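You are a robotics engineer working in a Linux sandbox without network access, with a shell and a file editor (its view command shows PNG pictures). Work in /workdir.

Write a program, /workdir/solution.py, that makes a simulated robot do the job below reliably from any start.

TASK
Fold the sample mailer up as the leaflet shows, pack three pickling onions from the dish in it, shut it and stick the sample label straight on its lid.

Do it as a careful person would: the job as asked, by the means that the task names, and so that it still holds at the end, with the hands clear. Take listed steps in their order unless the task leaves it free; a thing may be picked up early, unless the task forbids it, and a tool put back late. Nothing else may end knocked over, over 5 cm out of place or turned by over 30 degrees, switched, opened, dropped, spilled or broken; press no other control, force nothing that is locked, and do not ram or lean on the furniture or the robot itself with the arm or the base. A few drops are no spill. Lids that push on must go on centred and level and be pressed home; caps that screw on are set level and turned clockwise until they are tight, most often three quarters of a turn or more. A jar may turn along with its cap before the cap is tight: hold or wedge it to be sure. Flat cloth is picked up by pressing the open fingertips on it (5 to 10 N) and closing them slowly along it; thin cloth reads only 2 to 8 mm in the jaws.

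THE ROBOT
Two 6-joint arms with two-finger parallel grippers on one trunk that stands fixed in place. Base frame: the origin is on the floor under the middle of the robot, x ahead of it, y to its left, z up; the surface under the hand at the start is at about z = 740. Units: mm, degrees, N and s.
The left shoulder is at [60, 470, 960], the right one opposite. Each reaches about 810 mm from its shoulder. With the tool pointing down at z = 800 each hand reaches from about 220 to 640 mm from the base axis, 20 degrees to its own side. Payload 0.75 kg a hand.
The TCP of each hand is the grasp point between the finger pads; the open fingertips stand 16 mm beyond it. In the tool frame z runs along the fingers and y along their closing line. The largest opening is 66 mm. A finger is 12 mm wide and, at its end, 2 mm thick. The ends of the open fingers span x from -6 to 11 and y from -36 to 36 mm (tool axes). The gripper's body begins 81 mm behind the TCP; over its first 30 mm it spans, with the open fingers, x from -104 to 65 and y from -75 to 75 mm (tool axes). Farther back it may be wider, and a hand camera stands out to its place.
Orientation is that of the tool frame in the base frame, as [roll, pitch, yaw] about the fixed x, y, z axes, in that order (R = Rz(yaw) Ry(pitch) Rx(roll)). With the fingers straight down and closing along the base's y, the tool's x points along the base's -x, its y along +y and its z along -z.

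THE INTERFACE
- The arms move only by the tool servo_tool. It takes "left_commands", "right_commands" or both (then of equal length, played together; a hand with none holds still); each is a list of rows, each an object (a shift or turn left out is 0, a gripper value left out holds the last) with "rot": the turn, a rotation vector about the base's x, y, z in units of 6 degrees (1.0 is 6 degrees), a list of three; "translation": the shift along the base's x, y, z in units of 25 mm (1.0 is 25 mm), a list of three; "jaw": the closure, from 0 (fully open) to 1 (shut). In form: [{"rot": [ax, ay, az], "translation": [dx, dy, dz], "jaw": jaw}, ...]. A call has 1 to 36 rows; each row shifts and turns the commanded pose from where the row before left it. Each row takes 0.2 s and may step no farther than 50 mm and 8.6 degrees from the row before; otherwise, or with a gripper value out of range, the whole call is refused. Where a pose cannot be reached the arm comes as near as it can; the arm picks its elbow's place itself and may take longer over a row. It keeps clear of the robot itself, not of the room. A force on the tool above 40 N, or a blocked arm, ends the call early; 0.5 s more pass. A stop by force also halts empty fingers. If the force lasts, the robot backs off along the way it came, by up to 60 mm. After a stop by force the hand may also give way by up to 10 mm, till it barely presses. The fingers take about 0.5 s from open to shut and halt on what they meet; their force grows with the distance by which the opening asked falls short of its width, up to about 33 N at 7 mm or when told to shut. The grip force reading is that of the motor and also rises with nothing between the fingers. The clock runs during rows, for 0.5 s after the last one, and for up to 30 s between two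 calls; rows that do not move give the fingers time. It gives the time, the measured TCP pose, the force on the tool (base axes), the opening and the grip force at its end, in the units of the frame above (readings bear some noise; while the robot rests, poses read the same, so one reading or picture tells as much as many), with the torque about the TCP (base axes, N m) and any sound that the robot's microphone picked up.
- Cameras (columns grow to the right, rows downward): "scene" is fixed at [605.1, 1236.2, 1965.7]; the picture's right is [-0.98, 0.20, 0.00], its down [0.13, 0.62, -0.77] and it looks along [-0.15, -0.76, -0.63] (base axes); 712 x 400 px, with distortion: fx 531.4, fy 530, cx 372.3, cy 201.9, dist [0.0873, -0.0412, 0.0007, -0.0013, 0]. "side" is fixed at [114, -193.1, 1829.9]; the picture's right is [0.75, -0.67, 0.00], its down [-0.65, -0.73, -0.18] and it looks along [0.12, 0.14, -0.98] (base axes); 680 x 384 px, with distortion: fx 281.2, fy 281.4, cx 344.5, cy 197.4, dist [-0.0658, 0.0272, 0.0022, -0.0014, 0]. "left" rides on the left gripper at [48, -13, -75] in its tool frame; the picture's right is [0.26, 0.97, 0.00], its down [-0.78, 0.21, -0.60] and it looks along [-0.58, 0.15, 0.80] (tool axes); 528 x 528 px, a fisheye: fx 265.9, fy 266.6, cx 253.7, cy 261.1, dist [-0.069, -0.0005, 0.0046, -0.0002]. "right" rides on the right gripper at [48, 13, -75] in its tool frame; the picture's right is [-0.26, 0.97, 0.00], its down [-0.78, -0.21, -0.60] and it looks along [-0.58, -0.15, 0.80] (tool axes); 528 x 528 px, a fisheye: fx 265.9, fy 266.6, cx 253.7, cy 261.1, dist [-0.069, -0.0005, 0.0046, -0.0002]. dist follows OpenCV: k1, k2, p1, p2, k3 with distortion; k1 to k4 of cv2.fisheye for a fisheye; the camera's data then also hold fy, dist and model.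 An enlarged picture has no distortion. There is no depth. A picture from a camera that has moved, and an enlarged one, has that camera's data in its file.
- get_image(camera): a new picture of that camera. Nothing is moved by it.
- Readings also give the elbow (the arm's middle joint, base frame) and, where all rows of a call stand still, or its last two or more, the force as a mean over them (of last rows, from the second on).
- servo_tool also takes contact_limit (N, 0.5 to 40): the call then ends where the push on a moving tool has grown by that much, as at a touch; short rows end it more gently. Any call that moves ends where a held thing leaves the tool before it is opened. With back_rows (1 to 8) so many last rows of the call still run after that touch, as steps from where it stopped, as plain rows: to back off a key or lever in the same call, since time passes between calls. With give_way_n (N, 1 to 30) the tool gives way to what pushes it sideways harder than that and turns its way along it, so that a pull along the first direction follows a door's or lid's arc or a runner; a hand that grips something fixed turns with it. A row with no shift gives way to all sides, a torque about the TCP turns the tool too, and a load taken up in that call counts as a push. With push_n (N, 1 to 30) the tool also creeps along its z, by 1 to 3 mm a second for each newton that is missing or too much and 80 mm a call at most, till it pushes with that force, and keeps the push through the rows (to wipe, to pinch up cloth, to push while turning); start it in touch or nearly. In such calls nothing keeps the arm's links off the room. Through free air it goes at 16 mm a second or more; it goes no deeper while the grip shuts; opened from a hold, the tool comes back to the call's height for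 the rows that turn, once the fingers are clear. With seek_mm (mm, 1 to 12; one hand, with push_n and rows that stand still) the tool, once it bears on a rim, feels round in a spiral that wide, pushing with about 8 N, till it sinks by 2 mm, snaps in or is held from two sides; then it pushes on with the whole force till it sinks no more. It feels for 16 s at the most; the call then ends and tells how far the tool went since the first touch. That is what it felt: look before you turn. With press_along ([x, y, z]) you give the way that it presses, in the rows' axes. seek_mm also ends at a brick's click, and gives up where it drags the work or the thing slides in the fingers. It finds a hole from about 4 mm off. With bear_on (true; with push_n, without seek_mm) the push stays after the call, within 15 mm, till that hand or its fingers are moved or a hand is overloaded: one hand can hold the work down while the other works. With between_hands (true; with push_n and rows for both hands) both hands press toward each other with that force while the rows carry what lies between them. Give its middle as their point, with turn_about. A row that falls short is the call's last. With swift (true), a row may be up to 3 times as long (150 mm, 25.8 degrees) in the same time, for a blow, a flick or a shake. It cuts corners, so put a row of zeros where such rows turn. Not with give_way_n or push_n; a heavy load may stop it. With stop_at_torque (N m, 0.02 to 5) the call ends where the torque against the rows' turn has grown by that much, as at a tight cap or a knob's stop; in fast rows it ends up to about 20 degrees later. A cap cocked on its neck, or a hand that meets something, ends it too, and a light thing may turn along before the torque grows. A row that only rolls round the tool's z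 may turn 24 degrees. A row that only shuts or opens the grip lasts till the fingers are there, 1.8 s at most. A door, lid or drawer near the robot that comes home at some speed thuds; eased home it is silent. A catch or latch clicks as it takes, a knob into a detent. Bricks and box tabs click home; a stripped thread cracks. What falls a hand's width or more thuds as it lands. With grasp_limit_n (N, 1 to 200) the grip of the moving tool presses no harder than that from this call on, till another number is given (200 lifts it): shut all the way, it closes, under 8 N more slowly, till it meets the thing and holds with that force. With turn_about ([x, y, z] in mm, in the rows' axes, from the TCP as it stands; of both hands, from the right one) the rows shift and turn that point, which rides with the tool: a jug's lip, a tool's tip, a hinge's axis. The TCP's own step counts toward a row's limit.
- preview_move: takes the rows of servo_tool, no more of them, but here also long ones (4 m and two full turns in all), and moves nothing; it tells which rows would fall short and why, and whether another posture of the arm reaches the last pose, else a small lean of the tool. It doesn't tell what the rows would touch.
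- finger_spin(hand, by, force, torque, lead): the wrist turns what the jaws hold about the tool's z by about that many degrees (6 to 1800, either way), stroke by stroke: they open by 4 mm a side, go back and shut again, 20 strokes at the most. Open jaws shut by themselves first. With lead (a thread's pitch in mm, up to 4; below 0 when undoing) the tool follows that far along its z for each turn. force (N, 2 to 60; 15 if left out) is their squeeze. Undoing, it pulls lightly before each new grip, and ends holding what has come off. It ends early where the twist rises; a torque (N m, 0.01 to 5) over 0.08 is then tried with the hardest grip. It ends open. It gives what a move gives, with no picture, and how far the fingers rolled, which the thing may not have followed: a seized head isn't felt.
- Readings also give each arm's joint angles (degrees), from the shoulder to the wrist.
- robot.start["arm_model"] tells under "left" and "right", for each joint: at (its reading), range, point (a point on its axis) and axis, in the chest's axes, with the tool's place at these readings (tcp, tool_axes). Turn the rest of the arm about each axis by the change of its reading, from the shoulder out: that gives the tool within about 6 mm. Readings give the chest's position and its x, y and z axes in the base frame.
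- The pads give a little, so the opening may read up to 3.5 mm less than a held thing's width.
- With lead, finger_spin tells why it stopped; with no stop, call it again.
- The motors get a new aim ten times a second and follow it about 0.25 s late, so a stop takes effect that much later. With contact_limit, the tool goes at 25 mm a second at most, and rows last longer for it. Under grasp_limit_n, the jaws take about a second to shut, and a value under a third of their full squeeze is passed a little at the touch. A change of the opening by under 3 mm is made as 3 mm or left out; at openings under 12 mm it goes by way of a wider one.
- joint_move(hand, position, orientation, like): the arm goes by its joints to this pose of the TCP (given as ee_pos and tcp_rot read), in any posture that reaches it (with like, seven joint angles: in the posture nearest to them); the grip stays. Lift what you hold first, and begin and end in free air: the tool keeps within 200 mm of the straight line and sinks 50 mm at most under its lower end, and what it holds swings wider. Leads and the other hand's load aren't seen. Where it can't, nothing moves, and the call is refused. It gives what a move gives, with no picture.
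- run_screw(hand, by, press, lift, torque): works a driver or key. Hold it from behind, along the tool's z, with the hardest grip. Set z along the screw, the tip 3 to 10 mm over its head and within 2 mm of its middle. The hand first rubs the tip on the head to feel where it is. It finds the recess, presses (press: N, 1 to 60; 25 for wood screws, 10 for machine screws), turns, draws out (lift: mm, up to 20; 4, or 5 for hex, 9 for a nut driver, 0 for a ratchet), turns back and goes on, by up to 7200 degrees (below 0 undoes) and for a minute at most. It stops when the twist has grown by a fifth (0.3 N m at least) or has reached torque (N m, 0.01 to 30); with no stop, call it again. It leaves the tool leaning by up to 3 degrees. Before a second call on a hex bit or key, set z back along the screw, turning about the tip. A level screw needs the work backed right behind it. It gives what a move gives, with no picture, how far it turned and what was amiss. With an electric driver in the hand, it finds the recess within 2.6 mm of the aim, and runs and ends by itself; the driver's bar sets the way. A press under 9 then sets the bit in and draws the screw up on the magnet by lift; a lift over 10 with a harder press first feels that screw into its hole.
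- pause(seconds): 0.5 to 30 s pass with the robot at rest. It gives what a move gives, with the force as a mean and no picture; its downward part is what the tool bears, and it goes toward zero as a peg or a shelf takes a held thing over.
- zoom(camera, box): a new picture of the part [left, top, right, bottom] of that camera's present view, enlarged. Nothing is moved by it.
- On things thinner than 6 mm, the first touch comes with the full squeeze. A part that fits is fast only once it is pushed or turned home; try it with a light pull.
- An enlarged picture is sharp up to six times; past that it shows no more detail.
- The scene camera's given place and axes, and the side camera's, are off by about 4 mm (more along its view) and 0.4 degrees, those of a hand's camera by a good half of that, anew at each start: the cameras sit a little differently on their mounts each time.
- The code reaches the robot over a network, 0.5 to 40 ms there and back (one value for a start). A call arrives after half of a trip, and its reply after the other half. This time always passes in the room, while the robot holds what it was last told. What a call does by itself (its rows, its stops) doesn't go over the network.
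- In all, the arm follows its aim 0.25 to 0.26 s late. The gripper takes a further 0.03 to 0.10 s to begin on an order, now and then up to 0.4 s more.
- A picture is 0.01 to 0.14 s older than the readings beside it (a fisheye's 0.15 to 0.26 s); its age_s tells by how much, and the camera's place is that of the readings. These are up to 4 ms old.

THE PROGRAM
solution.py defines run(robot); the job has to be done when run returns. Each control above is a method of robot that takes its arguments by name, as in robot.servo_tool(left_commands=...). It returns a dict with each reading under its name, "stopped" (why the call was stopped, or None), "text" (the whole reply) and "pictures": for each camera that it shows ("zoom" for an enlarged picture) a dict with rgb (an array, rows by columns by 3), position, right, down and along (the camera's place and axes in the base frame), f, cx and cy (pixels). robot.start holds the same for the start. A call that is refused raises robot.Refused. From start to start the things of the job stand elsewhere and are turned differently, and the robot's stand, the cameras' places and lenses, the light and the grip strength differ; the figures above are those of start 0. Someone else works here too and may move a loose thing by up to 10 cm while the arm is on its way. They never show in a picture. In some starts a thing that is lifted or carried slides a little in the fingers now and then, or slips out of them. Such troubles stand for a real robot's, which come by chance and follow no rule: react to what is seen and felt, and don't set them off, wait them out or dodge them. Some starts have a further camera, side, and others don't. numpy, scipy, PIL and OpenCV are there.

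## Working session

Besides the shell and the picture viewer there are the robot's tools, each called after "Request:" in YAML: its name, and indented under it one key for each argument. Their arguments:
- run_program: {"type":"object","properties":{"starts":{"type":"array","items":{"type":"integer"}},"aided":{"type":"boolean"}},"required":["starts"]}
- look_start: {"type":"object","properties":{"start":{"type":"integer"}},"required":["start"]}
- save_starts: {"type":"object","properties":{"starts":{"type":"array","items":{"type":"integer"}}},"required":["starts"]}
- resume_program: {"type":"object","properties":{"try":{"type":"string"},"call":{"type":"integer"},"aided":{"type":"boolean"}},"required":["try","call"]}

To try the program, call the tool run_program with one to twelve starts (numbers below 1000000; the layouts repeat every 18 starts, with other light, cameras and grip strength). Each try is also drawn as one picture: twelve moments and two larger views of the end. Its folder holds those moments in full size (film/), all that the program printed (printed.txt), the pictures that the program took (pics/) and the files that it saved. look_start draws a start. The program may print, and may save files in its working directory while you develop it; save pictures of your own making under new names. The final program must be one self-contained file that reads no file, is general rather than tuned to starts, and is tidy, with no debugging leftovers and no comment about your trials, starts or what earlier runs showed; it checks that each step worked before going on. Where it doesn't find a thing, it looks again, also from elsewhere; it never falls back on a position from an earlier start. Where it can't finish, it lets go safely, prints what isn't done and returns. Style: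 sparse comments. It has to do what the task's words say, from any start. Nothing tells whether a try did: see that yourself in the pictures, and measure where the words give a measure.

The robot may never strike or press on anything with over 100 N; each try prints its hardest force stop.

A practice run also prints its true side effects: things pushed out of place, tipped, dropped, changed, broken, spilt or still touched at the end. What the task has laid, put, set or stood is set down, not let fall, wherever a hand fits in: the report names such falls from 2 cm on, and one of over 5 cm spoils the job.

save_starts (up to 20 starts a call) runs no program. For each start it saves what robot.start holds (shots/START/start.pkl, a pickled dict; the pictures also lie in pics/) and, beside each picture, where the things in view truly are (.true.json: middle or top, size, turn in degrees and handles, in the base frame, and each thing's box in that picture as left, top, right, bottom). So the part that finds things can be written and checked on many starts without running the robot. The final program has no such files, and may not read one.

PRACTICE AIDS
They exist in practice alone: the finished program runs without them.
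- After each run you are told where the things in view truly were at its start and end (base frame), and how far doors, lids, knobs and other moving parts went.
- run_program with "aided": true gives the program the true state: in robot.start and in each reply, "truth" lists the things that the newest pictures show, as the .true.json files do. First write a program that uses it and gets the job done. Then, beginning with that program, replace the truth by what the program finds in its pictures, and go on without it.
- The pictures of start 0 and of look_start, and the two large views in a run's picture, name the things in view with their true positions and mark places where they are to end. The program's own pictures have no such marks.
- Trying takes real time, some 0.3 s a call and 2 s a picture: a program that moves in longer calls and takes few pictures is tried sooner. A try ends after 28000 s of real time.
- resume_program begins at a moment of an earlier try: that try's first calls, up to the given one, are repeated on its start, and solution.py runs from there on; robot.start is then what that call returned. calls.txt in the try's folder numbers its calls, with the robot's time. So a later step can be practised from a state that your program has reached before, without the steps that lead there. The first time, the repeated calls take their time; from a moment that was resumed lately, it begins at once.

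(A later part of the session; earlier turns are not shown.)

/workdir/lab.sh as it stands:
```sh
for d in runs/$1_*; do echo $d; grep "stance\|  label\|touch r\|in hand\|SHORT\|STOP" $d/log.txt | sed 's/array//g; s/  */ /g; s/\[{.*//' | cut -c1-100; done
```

```bash
cd /workdir; bash lab.sh 136
```

```text
runs/136_start108
stance 16 -2.8
 touch right [6.9 2. 1.8 1.3] xy [2.1 1.6] [-12.1 -4. 26.1]
 label push [-0.5 0.4 -0.9] 66.1 [(([ 2.6, -4.9, 3. ]), -90, 9, [815.0, 821.0])] 
 label half [-1.4 0.8 0.8] 66.1 [(([ 6.2, -4.5, 14. ]), -90, 20, [815.0, 842.0])] 
 label curl [-0.2 0.2 0.1] 66.1 [(([10.7, -4.6, 20. ]), -90, 30, [815.0, 856.0])] 
 label shut [ 1.1 -0.1 1.1] 0.0 [(([15.2, -4.6, 18. ]), -90, 11, [815.0, 851.0])] 
 label off [-0.2 -0.2 0.6] 0.3 [(([54.1, -5.3, 93. ]), -89, 83, [863.0, 953.0])] 
in hand [([ 7.1, -2.7, 32.3])] 
runs/136_start121
stance -3 -0.6
 touch right [ 7.8 1.4 0.5 0.1 -0. ] xy [ 2.3 -0. ] [-7.5 3.9 30.9]
 label push [ 0.5 -0.2 -0.6] 66.0 [(([ 3.5, -0.7, 7. ]), -91, 27, [814.0, 829.0])] 
 label half [0.5 0.6 0. ] 66.0 [(([ 7.5, -0.5, 13. ]), -91, 58, [815.0, 841.0])] 
 label curl [-0.6 -0.1 0.7] 66.0 [(([11.6, -2.2, 23. ]), -91, 30, [815.0, 861.0])] 
 label shut [1.2 1.8 0.5] 0.0 [(([11.5, 0.8, 19. ]), -91, 11, [815.0, 853.0])] 
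 label off [0.2 1. 0.7] 0.0 [(([46.6, -0.2, 93. ]), -91, 90, [862.0, 955.0])] 
in hand [([ 3.4, 0.7, 30.7])] 
runs/136_start129
stance 16 -2.8
 touch right [6.1 2.6 1.8 1.5] xy [ 1.9 -0.3] [-9.5 -3.3 22. ]
 label push [-1. -0.7 -0.2] 66.0 [(([2.6, 1.8, 0. ]), -90, 0, [814.0, 816.0])] 
 label half [-0.2 -0.1 0.1] 66.0 [(([ 6.7, 2.2, 11. ]), -90, 0, [815.0, 837.0])] 
 label curl [-0.1 0. 0.2] 66.0 [(([11.8, 2.5, 14. ]), -90, 0, [815.0, 844.0])] 
 label shut [0.3 1.4 0. ] 0.1 [(([13.9, 3.2, 15. ]), -90, 1, [815.0, 845.0])] 
 label off [-0.2 1. 0.9] 0.1 [(([53.2, 2.8, 88. ]), -90, 83, [858.0, 948.0])] 
in hand [([ 0.3, -1.2, 37.4])] 
runs/136_start132
stance 16 -2.8
 touch right [6.7 1.8 1.4 1.2] xy [1.2 1.3] [-14.9 -1.7 27.8]
 label push [-1.3 -0.1 -0.8] 66.1 [(([-3.3, -4.3, 1. ]), -90, 0, [815.0, 816.0])] 
 label half [ 1.4 -0.9 -0.8] 66.1 [(([ 1.7, -4.4, 12. ]), -90, 0, [815.0, 839.0])] 
 label curl [0.8 0.3 0.8] 66.1 [(([ 6.7, -3.5, 15. ]), -90, 0, [815.0, 844.0])] 
 label shut [ 1.8 -0.1 0.3] 0.0 [(([10.7, -5.6, 16. ]), -90, 5, [815.0, 848.0])] 
 label off [ 0.8 -0.3 -0.1] 0.0 [(([49.7, -6.3, 89. ]), -90, 83, [859.0, 949.0])] 
in hand [([ 7.8, 2.9, 34.9])] 
```

```bash
cd /workdir; awk '/fold_flaps/{f=1} /lower_lid/{f=0} f' runs/133_start121/log.txt | grep -v "^saved" | cut -c1-150 | head -100
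```

```text
== 13 fold_flaps
bring box [372. -34. -90.] [8. 8. 4.]
look50 confirm [373 -39 -89] err [-0.4  0.9  0.4] sup 483
swept [ 1.2 -1.7  1.6] [4.  1.3 0.4] w0 w-2 t13 l2 at [374, -40, -92] l:rail-wingL 12
swept [ 4.2 -5.5  2.1] [6.3 5.2 0.6] w0 w-2 t24 l3 at [371, -41, -93] l:rail-wingL 9
swept [  8.3 -10.4   2.1] [10.1 10.9  5.4] w0 w-2 t30 l4 at [367, -44, -94] l:rail-wingL 5
swept [ 5.7 -8.2  1.2] [5.9 5.3 2.7] w0 w-2 t71 l3 at [367, -42, -94] l:rail-wingL 8
swept [ 4.  -6.8  0.8] [3.9 1.2 0.4] w0 w-2 t112 l2 at [366, -41, -93] l:rail-wingL 9
swept [-1.3  0.7  0.9] [-2.6 -2.8  2.9] w0 w-2 t132 l0 at [376, -38, -90] 
squeezed 35.6 w0 w-2 t136 l1 b90 at [378, -39, -88] 
left w0 w-2 t61 l-1 b90 at [378, -39, -89] 
look51 crease_lid [376 -39 -88] err [-1.9  0.3  1.1] sup 306 tuck=58/61~1
swept [-5.5  9.3  4.7] [-6.2 -8.7  1.7] w0 w-2 t61 l-2 at [387, -36, -88] 
swept [-5.5  9.5  4.9] [-5.6 -7.7  0.6] w0 w-2 t61 l-2 at [387, -36, -88] 
swept [-5.1  9.7  5. ] [-4.3 -6.2  2.4] w0 w-2 t61 l-2 at [388, -36, -88] 
swept [-2.4  6.2  4.8] [-2.1 -5.1 -1.8] w0 w-2 t62 l-2 at [384, -38, -89] 
swept [-2.2  2.6  3.4] [-1.8 -2.3  2.1] w0 w-2 t66 l-2 at [378, -38, -89] 
swept [-10.   12.6   3.7] [ -8.8 -11.3  -1. ] w0 w-2 t90 l-2 at [390, -32, -87] 
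squeezed 53.7 w0 w-2 t100 l-4 b90 at [380, -38, -86] 
left w0 w-2 t61 l-2 b90 at [378, -38, -89] 
look52 crease_lid [377 -38 -88] err [-0.9 -0.2  0.8] sup 288 tuck=56/61~2
swept [-6.6  9.3  6.4] [-6.  -8.1  1.2] w0 w-2 t61 l-3 at [388, -34, -88] 
swept [-6.3 10.   6.4] [-5.8 -7.7  0.8] w0 w-2 t61 l-3 at [388, -34, -88] 
swept [-5.6  9.6  6.3] [-5.3 -6.2  1.6] w0 w-2 t66 l-2 at [387, -35, -88] 
swept [-3.1  6.3  6.2] [-4.1 -4.3  0.4] w0 w-2 t66 l-2 at [384, -37, -89] 
swept [-4.9  7.1  5.5] [-4.8 -7.2 -0.5] w0 w-2 t80 l-2 at [384, -35, -88] 
swept [-9.9 12.9  5.3] [ -9.2 -12.2  -0. ] w0 w-2 t96 l-2 at [391, -31, -86] 
squeezed 53.6 w0 w-2 t106 l-4 b90 at [379, -37, -86] 
left w0 w-2 t61 l-2 b90 at [379, -37, -89] 
look53 crease_lid [378 -37 -88] err [-1.4  0.2  0.6] sup 281 tuck=54/61~2
TROUBLE the tuck flap won't fold fold_flaps>crease_lid
look54 withdraw [377 -36 -88] err [-0.5  1.1  0.7] sup 453 lid=0/-1~0 tuck=59/61~1 wingR=-2/-2~2 wingL=0/0~3
look55 attempt [376 -35 -88] err [-2.   2.4  0.7] sup 523 lid=1/nan~0 tuck=59/61~2 wingR=-4/-2~2 wingL=-4/0~1
== 14 fold_flaps
bring box [372. -34. -90.] [8. 8. 4.]
look56 confirm [377 -36 -88] err [-1.2  1.4  0.6] sup 550
swept [-5.4  8.4  1.5] [-6.8 -7.3 -0.9] w0 w-2 t61 l-1 at [387, -33, -88] 
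swept [-5.4  8.7  1.9] [-4.1 -5.7 -0.7] w0 w-2 t61 l-1 at [388, -33, -88] 
swept [-4.9  9.2  2.9] [-4.5 -5.8 -0.8] w0 w-2 t61 l-1 at [390, -33, -88] 
swept [-3.   6.1  2.5] [-2.6 -4.6 -1.8] w0 w-2 t61 l-1 at [386, -35, -88] 
swept [-7.6  7.9 -0.3] [-6.4 -5.6 12.1] w0 w-2 t62 l-0 at [382, -32, -87] 
swept [-8.4  8.4 -0.2] [-8.5 -3.   7.4] w0 w-2 t62 l-1 at [386, -31, -87] 
squeezed 43.0 w0 w-2 t61 l-3 b90 at [381, -34, -87] r:rail-tuck 7
left w0 w-2 t61 l-1 b90 at [380, -34, -89] 
look57 crease_lid [379 -34 -88] err [-0.7  0.4  0.9] sup 335 tuck=58/61~1
swept [-6.5  7.7  2.8] [-5.7 -8.5 -1.2] w0 w-2 t61 l-1 at [388, -32, -88] 
swept [-6.5  8.1  3.1] [-4.8 -8.5 -1. ] w0 w-2 t61 l-1 at [389, -32, -88] 
swept [-6.3  8.3  3.4] [-4.  -7.  -1.2] w0 w-2 t62 l-2 at [389, -32, -88] 
swept [-3.7  4.2  2.7] [-1.9 -5.2 -3.1] w0 w-2 t62 l-1 at [384, -33, -89] 
swept [-8.2 10.3  1.3] [-6.  -3.2 11.6] w0 w-2 t66 l-1 at [386, -29, -87] 
swept [-9.4 11.4  2.5] [-6.8 -8.5 -1.2] w0 w-2 t82 l-2 at [392, -29, -86] 
squeezed 52.4 w0 w-2 t94 l-4 b90 at [383, -35, -86] 
left w0 w-2 t61 l-2 b90 at [383, -35, -89] 
look58 crease_lid [382 -34 -88] err [-1.   0.6  1. ] sup 313 tuck=55/61~2
swept [-5.3  8.3  3.8] [-5.4 -6.5 -0.9] w0 w-2 t61 l-2 at [389, -32, -88] 
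swept [-5.3  8.5  4.2] [-5.3 -5.  -0. ] w0 w-2 t61 l-2 at [390, -32, -88] 
swept [-5.   8.9  4.8] [-4.  -4.4  0.5] w0 w-2 t68 l-2 at [391, -32, -88] 
swept [-3.3  5.9  5. ] [-1.9 -2.4 -1.8] w0 w-2 t68 l-2 at [387, -34, -89] 
swept [-4.   6.7  4.1] [-4.3 -4.1 -3.2] w0 w-2 t79 l-2 at [387, -33, -88] 
swept [-9.3 12.2  4.1] [-8.8 -9.9 -1.7] w0 w-2 t94 l-2 at [394, -29, -86] 
squeezed 51.9 w0 w-2 t107 l-4 b90 at [384, -35, -85] 
left w0 w-2 t61 l-2 b90 at [382, -35, -89] 
look59 crease_lid [381 -35 -88] err [-0.8 -0.1  1. ] sup 312 tuck=54/61~2
TROUBLE the tuck flap won't fold fold_flaps>crease_lid
look60 withdraw [381 -35 -88] err [-0.9  0.9  1.1] sup 455 lid=-0/-1~0 tuck=60/61~2 wingR=-1/-2~2 wingL=-3/0~5
look61 attempt [380 -33 -88] err [-2.1  2.6  1. ] sup 505 lid=1/nan~0 tuck=59/61~2 wingR=-4/-2~2 wingL=-4/0~1
== 15 fold_flaps
bring box [372. -34. -90.] [8. 8. 4.]
look62 confirm [381 -35 -88] err [-1.2  1.5  0.8] sup 539
swept [-3.7  7.7 -0.4] [-3.6 -8.4 -2.4] w0 w-2 t61 l-0 at [390, -35, -88] 
swept [-3.8  7.8 -0.5] [-3.3 -9.4 -1.9] w0 w-2 t61 l-0 at [390, -35, -88] 
swept [-3.8  7.9 -0.5] [-2.  -7.8 -1.4] w0 w-2 t61 l-0 at [390, -35, -88] 
swept [-3.4  6.2 -1. ] [ 0.3 -5.2 -3.6] w0 w-2 t61 l0 at [389, -35, -88] 
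swept [-6.1 10.  -1.2] [-3.4 -3.8 12.3] w0 w-2 t66 l-2 at [390, -33, -87] 
swept [-14.   20.   -1.8] [-10.8  -2.7  29.2] w0 w-2 t66 l-2 at [393, -29, -84] 
JAM
look63 crease_lid [391 -34 -86] err [-0.9  1.2  1. ] sup 371 tuck=60/61~1
swept [-2.3  5.1 -0.8] [ 1.4 -2.3 -1.9] w0 w12 t61 l-0 at [387, -35, -89] 
swept [-1.3  3.4 -0.9] [ 2.9 -0.5 -2. ] w0 w22 t61 l-0 at [382, -34, -92] l:rail-wingL 11
swept [ 0.1  1.9 -1. ] [ 5.2  1.8 -2.1] w0 w39 t61 l-0 at [379, -33, -93] l:rail-wingL 10
swept [-0.  2. -1.] [7.9 4.7 0.7] w0 w64 t61 l-0 at [379, -33, -93] l:rail-wingL 10
swept [-1.8  4.3 -0.9] [ 2.9 -1.6 -3.3] w0 w112 t61 l-0 at [385, -34, -90] l:rail-wingL 12
swept [-2.   4.7 -1. ] [ 2.8 -1.1 -3.6] w0 w148 t61 l-0 at [386, -35, -89] 
squeezed 7.8 w0 w172 t61 l-0 b90 at [391, -35, -87] 
swept [-0.9  2.2 -0.9] [-2.2 -1.5 -2.3] w16 w172 t61 l-0 at [393, -37, -85] 
swept [-3.4  5.7 -0.6] [-4.2 -2.9 -2.4] w24 w172 t61 l-1 at [388, -38, -82] 
swept [-4.6  5.4  0.1] [-4.4 -3.7 -2.4] w46 w172 t61 l-1 at [386, -39, -81] 
swept [-2.4  0.9 -0.5] [-0.9 -1.  -2.6] w77 w172 t61 l-2 at [390, -40, -84] 
swept [-2.   0.2  0.5] [ 1.   0.3 -2.3] w103 w172 t61 l-1 at [394, -39, -86] 
swept [-2.2 -0.8 -1.3] [ 1.7  1.2 -2.5] w129 w172 t61 l-1 at [396, -38, -88] 
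squeezed 6.8 w172 w172 t61 l-1 b90 at [395, -37, -87] 
left w93 w172 t61 l-1 b90 at [395, -37, -88] 
left w93 w104 t61 l-1 b90 at [397, -37, -87] 
look64 attempt [395 -35 -86] err [-1.6  2.3  0.8] sup 565 lid=1/nan~0 tuck=59/61~2 wingR=102/104~2 wingL=94/93~4
```

```bash
cd /workdir; for s in 112 118 119 123 128 129 132 133 138; do echo "-- $s"; awk '/fold_flaps/{f=1} /crease_lid.*tuck=[6-9]/{print; f=0} f' runs/133_start$s/log.txt | grep "swept\|squee\|^left\|JAM\|crease_lid" | sed 's/swept //; s/ at \[/ [/; s/l:rail-wingL/R/; s/  */ /g; s/w-\?[0-9] w-\?[0-9] //' | cut -c1-100| awk 'NR%9!=1 && NR%9!=2'; done
```

```text
-- 112
[ 7. -7.6 -0.9] [ 6.1 11.6 5.5] t31 l5 [369, -29, -94] R 6
[ 4.9 -5.1 -1.2] [2.7 6.9 4.9] t66 l3 [371, -28, -94] R 8
[ 3. -2.3 -1.1] [1.6 3.3 3.3] t105 l2 [373, -28, -92] R 9
[-0.2 1.9 -1. ] [-5.1 -0.4 5. ] t133 l-0 [377, -26, -90] 
squeezed 30.0 t141 l0 b90 [378, -27, -90] 
left t76 l-0 b90 [379, -27, -89] 
look52 crease_lid [375 -30 -90] err [-4.2 -3.3 -0.6] sup 348 tuck=76/76~1
-- 118
[ 6.5 -8. -0.9] [5. 8.9 6.6] t31 l5 [368, -33, -95] R 6
[ 4.1 -5.7 -1.1] [1.8 3. 5.2] t66 l3 [369, -32, -94] R 8
[ 2.1 -2.5 -0.9] [ 0.6 -0.7 2.1] t103 l1 [371, -31, -92] R 10
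[-0.5 0.2 -0.8] [-3.4 -2.9 3.5] t133 l0 [374, -30, -91] 
squeezed 31.6 t137 l0 b90 [376, -30, -90] 
left t75 l0 b90 [376, -30, -90] 
look49 crease_lid [371 -29 -90] err [-4.6 1. 0. ] sup 337 tuck=74/75~1
-- 119
[ 6.6 -7.5 -0.2] [ 8.2 11.3 6.5] t28 l4 [371, -38, -93] R 6
[ 4.1 -4.8 -0.7] [4.5 5.3 5.8] t66 l2 [372, -36, -93] R 9
[ 2.1 -1.9 -0.6] [3.2 1.2 2.5] t105 l1 [375, -36, -91] R 10
[-0.5 1. -0.8] [-1.5 -1.3 4.1] t134 l0 [378, -35, -90] 
squeezed 31.2 t139 l-0 b90 [381, -34, -88] 
left t77 l-0 b90 [380, -34, -88] 
look53 crease_lid [377 -30 -88] err [-2.6 3.7 0.4] sup 508 tuck=78/77~1
-- 123
[ 6.6 -9.6 2.4] [ 5. 10.2 7.4] t23 l7 [377, -31, -94] R 7
[ 3.4 -7. 1. ] [1.4 5.1 4.2] t65 l6 [375, -27, -93] R 10
[ 2.1 -6.2 0.7] [0.6 0.7 1.1] t110 l2 [373, -27, -91] R 11
[-2. -1.1 0.5] [-4.8 -2.7 3.8] t134 l0 [377, -25, -89] 
squeezed 29.0 t141 l1 b90 [380, -26, -87] 
left t77 l-0 b90 [378, -26, -88] 
look50 crease_lid [374 -32 -88] err [-3.6 -6.1 -0.1] sup 385 tuck=76/77~1
-- 128
[ 6.6 -8.3 -1.2] [ 7.4 10.1 5.5] t30 l6 [367, -37, -94] R 6
[ 5. -6. -1.2] [4.2 4.3 3.7] t67 l4 [367, -36, -94] R 8
[ 3. -3.4 -1.2] [1.9 0.7 1.8] t105 l2 [369, -35, -92] R 9
[ 0.9 -0.6 -1.1] [-4.5 -4. 2. ] t133 l0 [371, -34, -91] R 11
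squeezed 32.8 t138 l1 b90 [373, -35, -89] 
left t60 l-0 b90 [377, -33, -88] 
look53 crease_lid [372 -38 -89] err [-4.5 -5. -0.6] sup 382 tuck=63/60~1
-- 129
[ 7.2 -7.2 0.6] [ 7.4 11.1 6.5] t31 l5 [372, -31, -94] R 6
[ 6.3 -5.8 0.7] [3.5 5.9 5.3] t64 l4 [372, -31, -94] R 7
[ 3.8 -2.8 0.8] [2.2 1.9 4.6] t101 l3 [374, -30, -92] R 9
[1.6 0.7 1.1] [-4.1 -2.1 4.2] t130 l1 [377, -29, -90] R 11
squeezed 34.0 t135 l1 b90 [379, -29, -89] 
left t76 l1 b90 [379, -29, -89] 
look50 crease_lid [376 -31 -89] err [-3.1 -2.3 0.1] sup 385 tuck=77/76~1
-- 132
[ 7.1 -7.1 -0.2] [ 6.9 10.7 6.3] t28 l5 [365, -36, -94] R 6
[ 4.6 -5. -0.7] [3.5 4.2 4.3] t67 l4 [366, -35, -93] R 8
[ 2.3 -2.1 -0.3] [1.8 1. 2.7] t106 l2 [369, -34, -91] R 10
[ 0.4 0.3 -0.4] [-2.4 -1.7 2.7] t137 l0 [371, -34, -90] 
squeezed 31.0 t140 l0 b90 [375, -33, -88] 
left t77 l-0 b90 [375, -33, -88] 
look58 crease_lid [376 -29 -88] err [ 0.9 4.3 -0.3] sup 302 tuck=77/77~1
-- 133
[ 7.1 -7.3 -0.9] [ 5.7 11.7 6.7] t21 l8 [364, -30, -96] R 6
[ 5.8 -6.4 -1.6] [1.9 4.3 6.9] t53 l8 [365, -29, -95] R 7
[ 2.6 -1.9 -1.2] [-0.6 2. 4.3] t99 l4 [366, -27, -93] R 10
[ 0.8 0.7 -0.7] [-3.2 -0.8 5. ] t133 l1 [367, -27, -92] R 12
squeezed 28.8 t139 l0 b90 [369, -28, -89] 
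left t76 l-0 b90 [370, -28, -89] 
look54 crease_lid [372 -29 -89] err [ 1.6 -1. 0.2] sup 311 tuck=76/76~1
-- 138
[ 6.5 -7.9 -1.3] [ 6.1 10.2 5.4] t24 l8 [373, -33, -93] R 6
[ 6.3 -7.6 -1.1] [3. 4.2 7.8] t53 l8 [373, -33, -93] R 7
[ 3.9 -3.4 -0.8] [1.4 0.2 5.1] t98 l5 [375, -32, -91] R 9
[ 1. 0.3 -0.3] [-3.1 -1. 4.5] t133 l2 [377, -31, -89] R 12
squeezed 29.5 t140 l1 b91 [379, -32, -87] 
left t78 l0 b91 [380, -32, -87] 
look53 crease_lid [378 -34 -87] err [-1.7 -2.3 -0.2] sup 448 tuck=78/78~1
```

```bash
cd /workdir; grep -H "^changed" runs/*/log.txt | awk '$2>0.002' | head; echo; grep -H "has been moved" runs/*/log.txt | cut -c1-140 | head -20; echo; grep -H "slipped\|was missed" runs/*/log.txt | cut -c1-140 | head; ls -d runs/*_start* | sed 's/.*start//' | sort -n | uniq | tr '\n' ' '
```

```text
runs/119_start18/log.txt:TROUBLE the mailer has been moved raise_back>pin_strip>hold>confirm
runs/119_start18/log.txt:TROUBLE the mailer has been moved raise_back>pin_strip>hold>confirm
runs/122_start114/log.txt:TROUBLE the mailer has been moved lower_lid>bring>carry>confirm
runs/123_start108/log.txt:TROUBLE the mailer has been moved fold_flaps>bring>carry>confirm
runs/123_start108/log.txt:TROUBLE the mailer has been moved fold_flaps>bring>carry>confirm
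runs/123_start108/log.txt:TROUBLE the mailer has been moved fold_flaps>bring>carry>confirm
runs/123_start108/log.txt:TROUBLE the mailer has been moved fold_flaps>bring>carry>confirm
runs/123_start108/log.txt:TROUBLE the mailer has been moved fold_flaps>bring>carry>confirm
runs/123_start108/log.txt:GAVE UP the mailer has been moved close>attempt
runs/123_start124/log.txt:TROUBLE the mailer has been moved lower_lid>bring>carry>confirm
runs/123_start124/log.txt:TROUBLE the mailer has been moved lower_lid>bring>carry>confirm
runs/125_start118/log.txt:TROUBLE the mailer has been moved lower_lid>bring>carry>confirm
runs/125_start118/log.txt:TROUBLE the mailer has been moved lower_lid>bring>carry>confirm
runs/125_start118/log.txt:TROUBLE the mailer has been moved lower_lid>bring>carry>confirm
runs/125_start118/log.txt:TROUBLE the mailer has been moved lower_lid>bring>carry>confirm
runs/125_start118/log.txt:GAVE UP the mailer has been moved close>attempt
runs/125_start119/log.txt:TROUBLE the mailer has been moved lower_lid>bring>carry>confirm
runs/125_start119/log.txt:TROUBLE the mailer has been moved lower_lid>bring>carry>confirm
runs/125_start119/log.txt:TROUBLE the mailer has been moved lower_lid>bring>carry>confirm
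runs/125_start119/log.txt:TROUBLE the mailer has been moved lower_lid>bring>carry>confirm

0 1 5 7 12 14 18 19 20 29 31 40 41 53 63 88 108 109 110 111 112 113 114 115 116 117 118 119 120 121 122 123 124 125 127 128 129 132 133 138 
```

```bash
cd /workdir; grep -h "^grip\|^set " runs/12[2-6]_*/log.txt runs/133_*/log.txt | cut -c1-40 | paste - - | awk '{print}' | sed 's/  */ /g' | awk 'NR%3==1{printf "\n"} {printf "%s | ", $0}' | cut -c1-220 | tail -36
```

```text
grip 40.5 5.2 [-0. 0.4 -0.1]	set [-0.1 2.6 -0.9] at [372, -36, -90] | grip 38.9 8.2 [-0.2 1.1 -1. ]	set [ 1.1 -1.1 2. ] at [371, -33, -91] | grip 38.4 8.9 [-1.5 0.5 -2.6]	set [ 0.7 -1. 2.5] at [371, -33, -91] | 
grip 39.6 5.8 [ 1.7 3.2 -0.1]	set [1.7 0.2 1.1] at [371, -33, -89]  | grip 38.9 7.6 [0.4 2.6 0.9]	set [-1.1 -0.9 1.1] at [368, -77, -99] | grip 38.3 7.3 [ 0.3 0.9 -1.7]	set [ 0. -0.1 -0.4] at [371, -56, -96] | 
grip 39.6 8.3 [-1.3 -1.1 -0.1]	set [ 0. -0.4 0. ] at [371, -34, -90] | grip 39.2 7.6 [-1.1 3.2 0.5]	set [ 1.1 -1. 5. ] at [371, -32, -90] | grip 39.8 4.9 [1.1 2. 0.2]	set [-1.5 2.5 -3. ] at [371, -31, -90] | 
grip 37.7 7.9 [-2.6 -0.2 0.4]	set [-0.2 2.3 -1.5] at [371, -31, -90] | grip 40.2 6.4 [-0.9 2.5 0.5]	set [0.3 1.8 1.1] at [374, -35, -89]  | grip 39.5 6.9 [-1.4 1.9 -1. ]	set [-0.5 -1.2 1.8] at [372, -32, -90] | 
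grip 40.6 7.0 [-1.1 2.4 -0.1]	set [-0.3 1.7 -1.3] at [372, -32, -90] | grip 38.1 7.5 [-4.1 -0.9 -1.1]	set [-0.9 1.8 -1.7] at [371, -28, -88] | grip 37.4 7.0 [-2.8 -2.3 -2.1]	set [0.7 0.1 0.1] at [370, -27, -88]  | 
grip 39.0 7.3 [-1.1 -0.9 -0.1]	set [-0.8 0.3 -0.8] at [370, -27, -88] | grip 40.0 7.0 [-1. 1.7 -0.7]	set [-0.9 3.2 -1.5] at [372, -31, -90] | grip 39.1 6.3 [-1.2 -1.1 -0.1]	set [0.2 0.8 1.1] at [371, -28, -91]  | 
grip 39.9 7.4 [0.6 0.4 0. ]	set [-0.8 2.2 -1.1] at [371, -28, -91] | grip 39.1 6.6 [-0.9 0.6 -1.3]	set [ 0.4 -3.7 6.5] at [369, -34, -90] | grip 39.5 6.3 [-1.1 -0.3 -0.9]	set [0.9 0.1 0.3] at [369, -34, -90]  | 
grip 39.9 6.6 [-1.6 -0.1 -0.8]	set [-0.4 0.8 1.2] at [368, -33, -90] | grip 40.2 7.6 [-1.3 0.5 -0.2]	set [-1.2 2. -2. ] at [370, -33, -91] | grip 39.0 7.2 [-0.4 -0.1 -0.1]	set [-1.9 1.9 -2.7] at [369, -30, -91] | 
grip 40.2 7.7 [-0.6 0.7 0.6]	set [-1. 0.3 -1.9] at [369, -30, -91] | grip 39.3 8.0 [-0.4 2. -1.6]	set [ 1.7 -1.5 1.9] at [373, -31, -90] | grip 38.9 8.7 [ 1.8 -0.1 -0.7]	set [0.9 0.5 0.8] at [373, -31, -90]  | 
grip 40.3 8.7 [-0.9 0.1 0.1]	set [ 1. -0.7 1.3] at [373, -31, -90] | grip 39.1 7.1 [-0.3 1.9 -1.9]	set [0.4 0.3 0.5] at [368, -33, -91]  | grip 38.1 6.3 [-1.2 2. 0.5]	set [-0.2 -1.1 0.6] at [368, -33, -91] | 
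grip 39.1 6.3 [ 0. 1.1 -1.7]	set [-0.8 0.2 -0.1] at [368, -34, -90] | grip 40.0 7.9 [-1.3 -2.2 -0. ]	set [-1.2 2.5 -1.4] at [365, -34, -89] | grip 39.2 7.1 [-1. -1.2 -0.1]	set [ 0. 1.6 -0.3] at [364, -31, -90] | 
grip 40.3 6.0 [-1.4 0.3 0.6]	set [-0.8 -0.4 -0.2] at [364, -31, -90] | grip 39.9 6.3 [ 1.8 1.1 -0.8]	set [-0.5 4. -3.7] at [378, -34, -88] | grip 39.5 6.8 [-0.4 0.7 -0.6]	set [1.1 1.2 0.5] at [377, -31, -88]  | 
grip 40.2 6.8 [-2. 2.7 -0.2]	set [-0.4 0.4 0.6] at [377, -31, -88] | grip 40.0 7.2 [-2.9 -0.6 0.4]	set [1.8 0.4 2.5] at [373, -28, -88]  | grip 38.9 6.7 [-1.8 -2. -0.2]	set [ 0.7 -1.8 5.7] at [372, -26, -89] | 
grip 38.9 7.6 [-0.7 -2.5 -1.1]	set [ 1.5 -2.1 3.7] at [372, -26, -89] | grip 38.8 7.8 [-2.1 0.9 -0.6]	set [ 1.2 -0.3 2. ] at [369, -29, -89] | grip 37.8 7.6 [-3.2 1.3 -0.5]	set [-0.8 2.1 -2.4] at [369, -27, -90] | 
grip 39.4 7.9 [-0.6 0.6 0.4]	set [ 0.1 0.9 -0. ] at [369, -27, -90] | grip 39.1 6.2 [ 0.2 1.7 -0.9]	set [-1.2 1. 0.8] at [371, -34, -88] | grip 39.1 6.4 [-0.4 0.6 -0.5]	set [ 0.2 -1. 2. ] at [370, -32, -89] | 
grip 39.9 6.9 [-0.2 1.4 -1.1]	set [ 1.3 -2.2 1.7] at [370, -32, -89] | grip 39.1 6.7 [-0.1 1.9 -1.3]	set [-0.8 0.4 0.4] at [354, -116, -96 | grip 37.9 7.3 [-2.3 -5.2 -7.4]	set [-0.2 0.4 0.1] at [346, -94, -104 | 
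grip 38.4 6.6 [-2.1 1.9 -3.9]	set [ 0.7 -0.1 1.5] at [342, -106, -10 | grip 38.9 7.0 [ 0.1 2.6 -1.4]	set [-0.7 0.7 -0.4] at [347, -105, -97 | grip 38.9 7.0 [-1.8 2.4 -1.7]	set [-0. -3.2 3.4] at [355, -76, -87] | 
grip 39.1 6.6 [-3.3 -0.6 -1.8]	set [-1.4 -1.9 1.5] at [366, -33, -90] | grip 40.3 7.3 [-0.5 1.3 -0.9]	set [-1.4 -1.1 -0.1] at [366, -34, -90] | grip 39.6 8.6 [-2.6 1.2 -1.4]	set [-0.2 2.4 -1.3] at [370, -36, -90] | 
grip 39.8 7.3 [ 0.6 1.7 -1. ]	set [ 2.9 -1.8 5.9] at [369, -34, -91] | grip 39.1 8.4 [-0.1 1.5 -0.8]	set [-1.8 2.6 -2.1] at [369, -34, -91] | grip 39.2 7.8 [ 0.4 2.4 -0.3]	set [-1.6 2. -2.5] at [374, -38, -88] | 
grip 39.2 8.2 [0.2 1. 0. ]	set [-1.3 1.4 -2.7] at [374, -38, -88] | grip 40.0 6.9 [0.8 1.1 0.4]	set [-0.5 -0. -0.5] at [374, -38, -88] | grip 40.8 5.6 [0.2 0.7 1.2]	set [-1. 3.8 -0.2] at [370, -40, -89] | 
grip 39.6 8.1 [-0.8 0.3 0.6]	set [ 1.5 1.1 -0.5] at [369, -37, -89] | grip 38.9 9.1 [-0.6 1.4 -1.8]	set [ 0.3 1.6 -2.1] at [369, -39, -89] | grip 39.5 8.4 [-1.2 2.6 -1.9]	set [ 1. -1.9 3.8] at [373, -35, -86] | 
grip 40.2 9.0 [-1.7 1.6 1.6]	set [ 1.6 -2.6 5.5] at [373, -35, -86] | grip 37.6 7.2 [-1.3 0.8 -2. ]	set [-0.2 2.2 -0.7] at [373, -35, -86] | grip 39.8 7.5 [-1. 1.7 0.4]	set [ 1.7 -1.3 0.8] at [375, -27, -88] | 
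grip 39.0 6.9 [ 0.6 2.8 -0.7]	set [-0.6 0.2 -1.3] at [375, -26, -88] | grip 39.5 7.6 [ 0.4 -0.7 -1.4]	set [-2. 1.6 -1.8] at [375, -26, -88] | grip 39.7 7.3 [-2.9 0.2 -0.5]	set [ 1.1 -0.1 2.7] at [365, -34, -90] | 
grip 38.4 7.9 [-1. 1.4 -0.4]	set [-1.2 1.4 -0.7] at [365, -34, -90] | grip 39.7 7.7 [ 0.5 2.3 -0.4]	set [-0.3 0.5 -0.6] at [365, -34, -90] | grip 39.6 7.1 [-2.4 -2.6 -0.3]	set [-0.5 1.8 -0.4] at [366, -38, -88] | 
grip 38.9 6.7 [-0.3 -1.5 -0.6]	set [1.2 1.5 1.7] at [365, -35, -88]  | grip 40.3 7.1 [ 0.2 -1.3 0.9]	set [ 0.4 1.1 -1.4] at [365, -35, -88] | grip 38.8 7.6 [-2.3 0.7 -0.4]	set [-0.6 1.2 -3. ] at [373, -29, -90] | 
grip 37.8 5.9 [-1.1 -2.3 -2.4]	set [-1.8 1. -2.4] at [373, -26, -90] | grip 39.0 7.9 [-1.1 0.2 -0.3]	set [ 0.1 -2. 2.2] at [373, -26, -90] | grip 40.8 6.7 [-0.4 0.7 0.9]	set [-1. 3.4 -0.1] at [372, -35, -90] | 
grip 39.3 8.5 [-1.7 2. -0.2]	set [-0.6 3.8 -2. ] at [371, -32, -91] | grip 38.6 7.9 [-0.8 1.2 -1.5]	set [-1.4 2.7 -3.6] at [371, -32, -91] | grip 38.4 7.4 [-0.9 3.1 -1.6]	set [-1.6 2.4 -2.4] at [375, -35, -89] | 
grip 38.8 7.3 [ 0.6 1.4 -0.4]	set [ 1.3 0.1 -0.1] at [375, -35, -89] | grip 39.6 8.7 [-0.7 0.2 -1.3]	set [-0.9 0.5 -1.8] at [375, -35, -89] | grip 40.3 5.9 [-0.1 0.7 -0.4]	set [-2.4 0.4 -0.9] at [373, -40, -89] | 
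grip 39.1 8.2 [-1.7 1.7 -0.9]	set [-0.7 2.5 -2.4] at [373, -40, -89] | grip 40.6 6.3 [ 0.5 -1.5 -0.1]	set [-0.9 2. -0.4] at [373, -40, -89] | grip 38.7 7.2 [ 1.9 0.8 -2.7]	set [ 0.2 2.6 -2.5] at [376, -29, -88] | 
grip 38.7 6.0 [ 1.3 0.3 -2.7]	set [-1.2 0.9 -0.4] at [375, -27, -88] | grip 39.8 6.8 [ 0.6 -0.4 -0.8]	set [ 2.1 -0.6 3.7] at [375, -27, -88] | grip 40.3 7.2 [ 0.5 -0.1 -0. ]	set [-1. 2. -1.1] at [364, -31, -91] | 
grip 38.1 6.5 [-1.2 0.5 -2. ]	set [ 1.3 -1.2 6.4] at [364, -31, -91] | grip 39.4 6.6 [-0.8 1.2 -1.3]	set [ 0.3 -0.6 -0. ] at [364, -32, -91] | grip 37.8 7.7 [-5.2 -0.6 -3. ]	set [ 0. 1.6 -0.2] at [368, -34, -90] | 
grip 38.6 7.4 [-1.2 -0.8 -0.8]	set [ 1.4 -0.7 3.5] at [368, -34, -90] | grip 39.0 9.1 [-1.2 -1.8 -0.9]	set [ 2.1 -1.1 2. ] at [368, -34, -89] | grip 39.1 8.0 [-1.8 -1.2 -2.2]	set [ 0. -0.1 -0. ] at [371, -29, -90] | 
grip 37.9 5.4 [-2. 0.6 -2.3]	set [-1. 1.5 -0.7] at [371, -28, -90] | grip 39.3 7.6 [-2.1 -0.3 -0.4]	set [-1.3 1.3 -1.1] at [371, -28, -90] | grip 40.6 6.9 [-0.1 -1.5 1.1]	set [-1.4 2.2 -1. ] at [370, -38, -89] | 
grip 39.4 8.4 [ 1.8 -1.6 -0.2]	set [-2.3 0.8 -1.5] at [368, -34, -89] | grip 40.0 6.6 [-0.6 0.4 0. ]	set [-0.3 -0.6 2.6] at [368, -34, -89] | grip 39.2 6.6 [ 0.2 2. -1. ]	set [ 1.4 1. -0.2] at [363, -30, -89] | 
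grip 39.3 6.5 [ 0. 1. -0.9]	set [ 0.5 -0.3 0.5] at [362, -28, -90] | grip 39.9 6.0 [ 0.3 1.3 -0.9]	set [-0. -1.8 1.7] at [362, -28, -90] | grip 39.6 6.7 [0.8 2.2 0.5]	set [1.8 1.7 0.2] at [371, -33, -87]  | 
grip 39.4 7.3 [-1.7 0.5 0.9]	set [ 0.4 1.3 -0.9] at [371, -31, -88] | grip 40.3 6.4 [ 0.9 -1.1 0. ]	set [-0.5 0.2 0.8] at [371, -31, -88] | 
```

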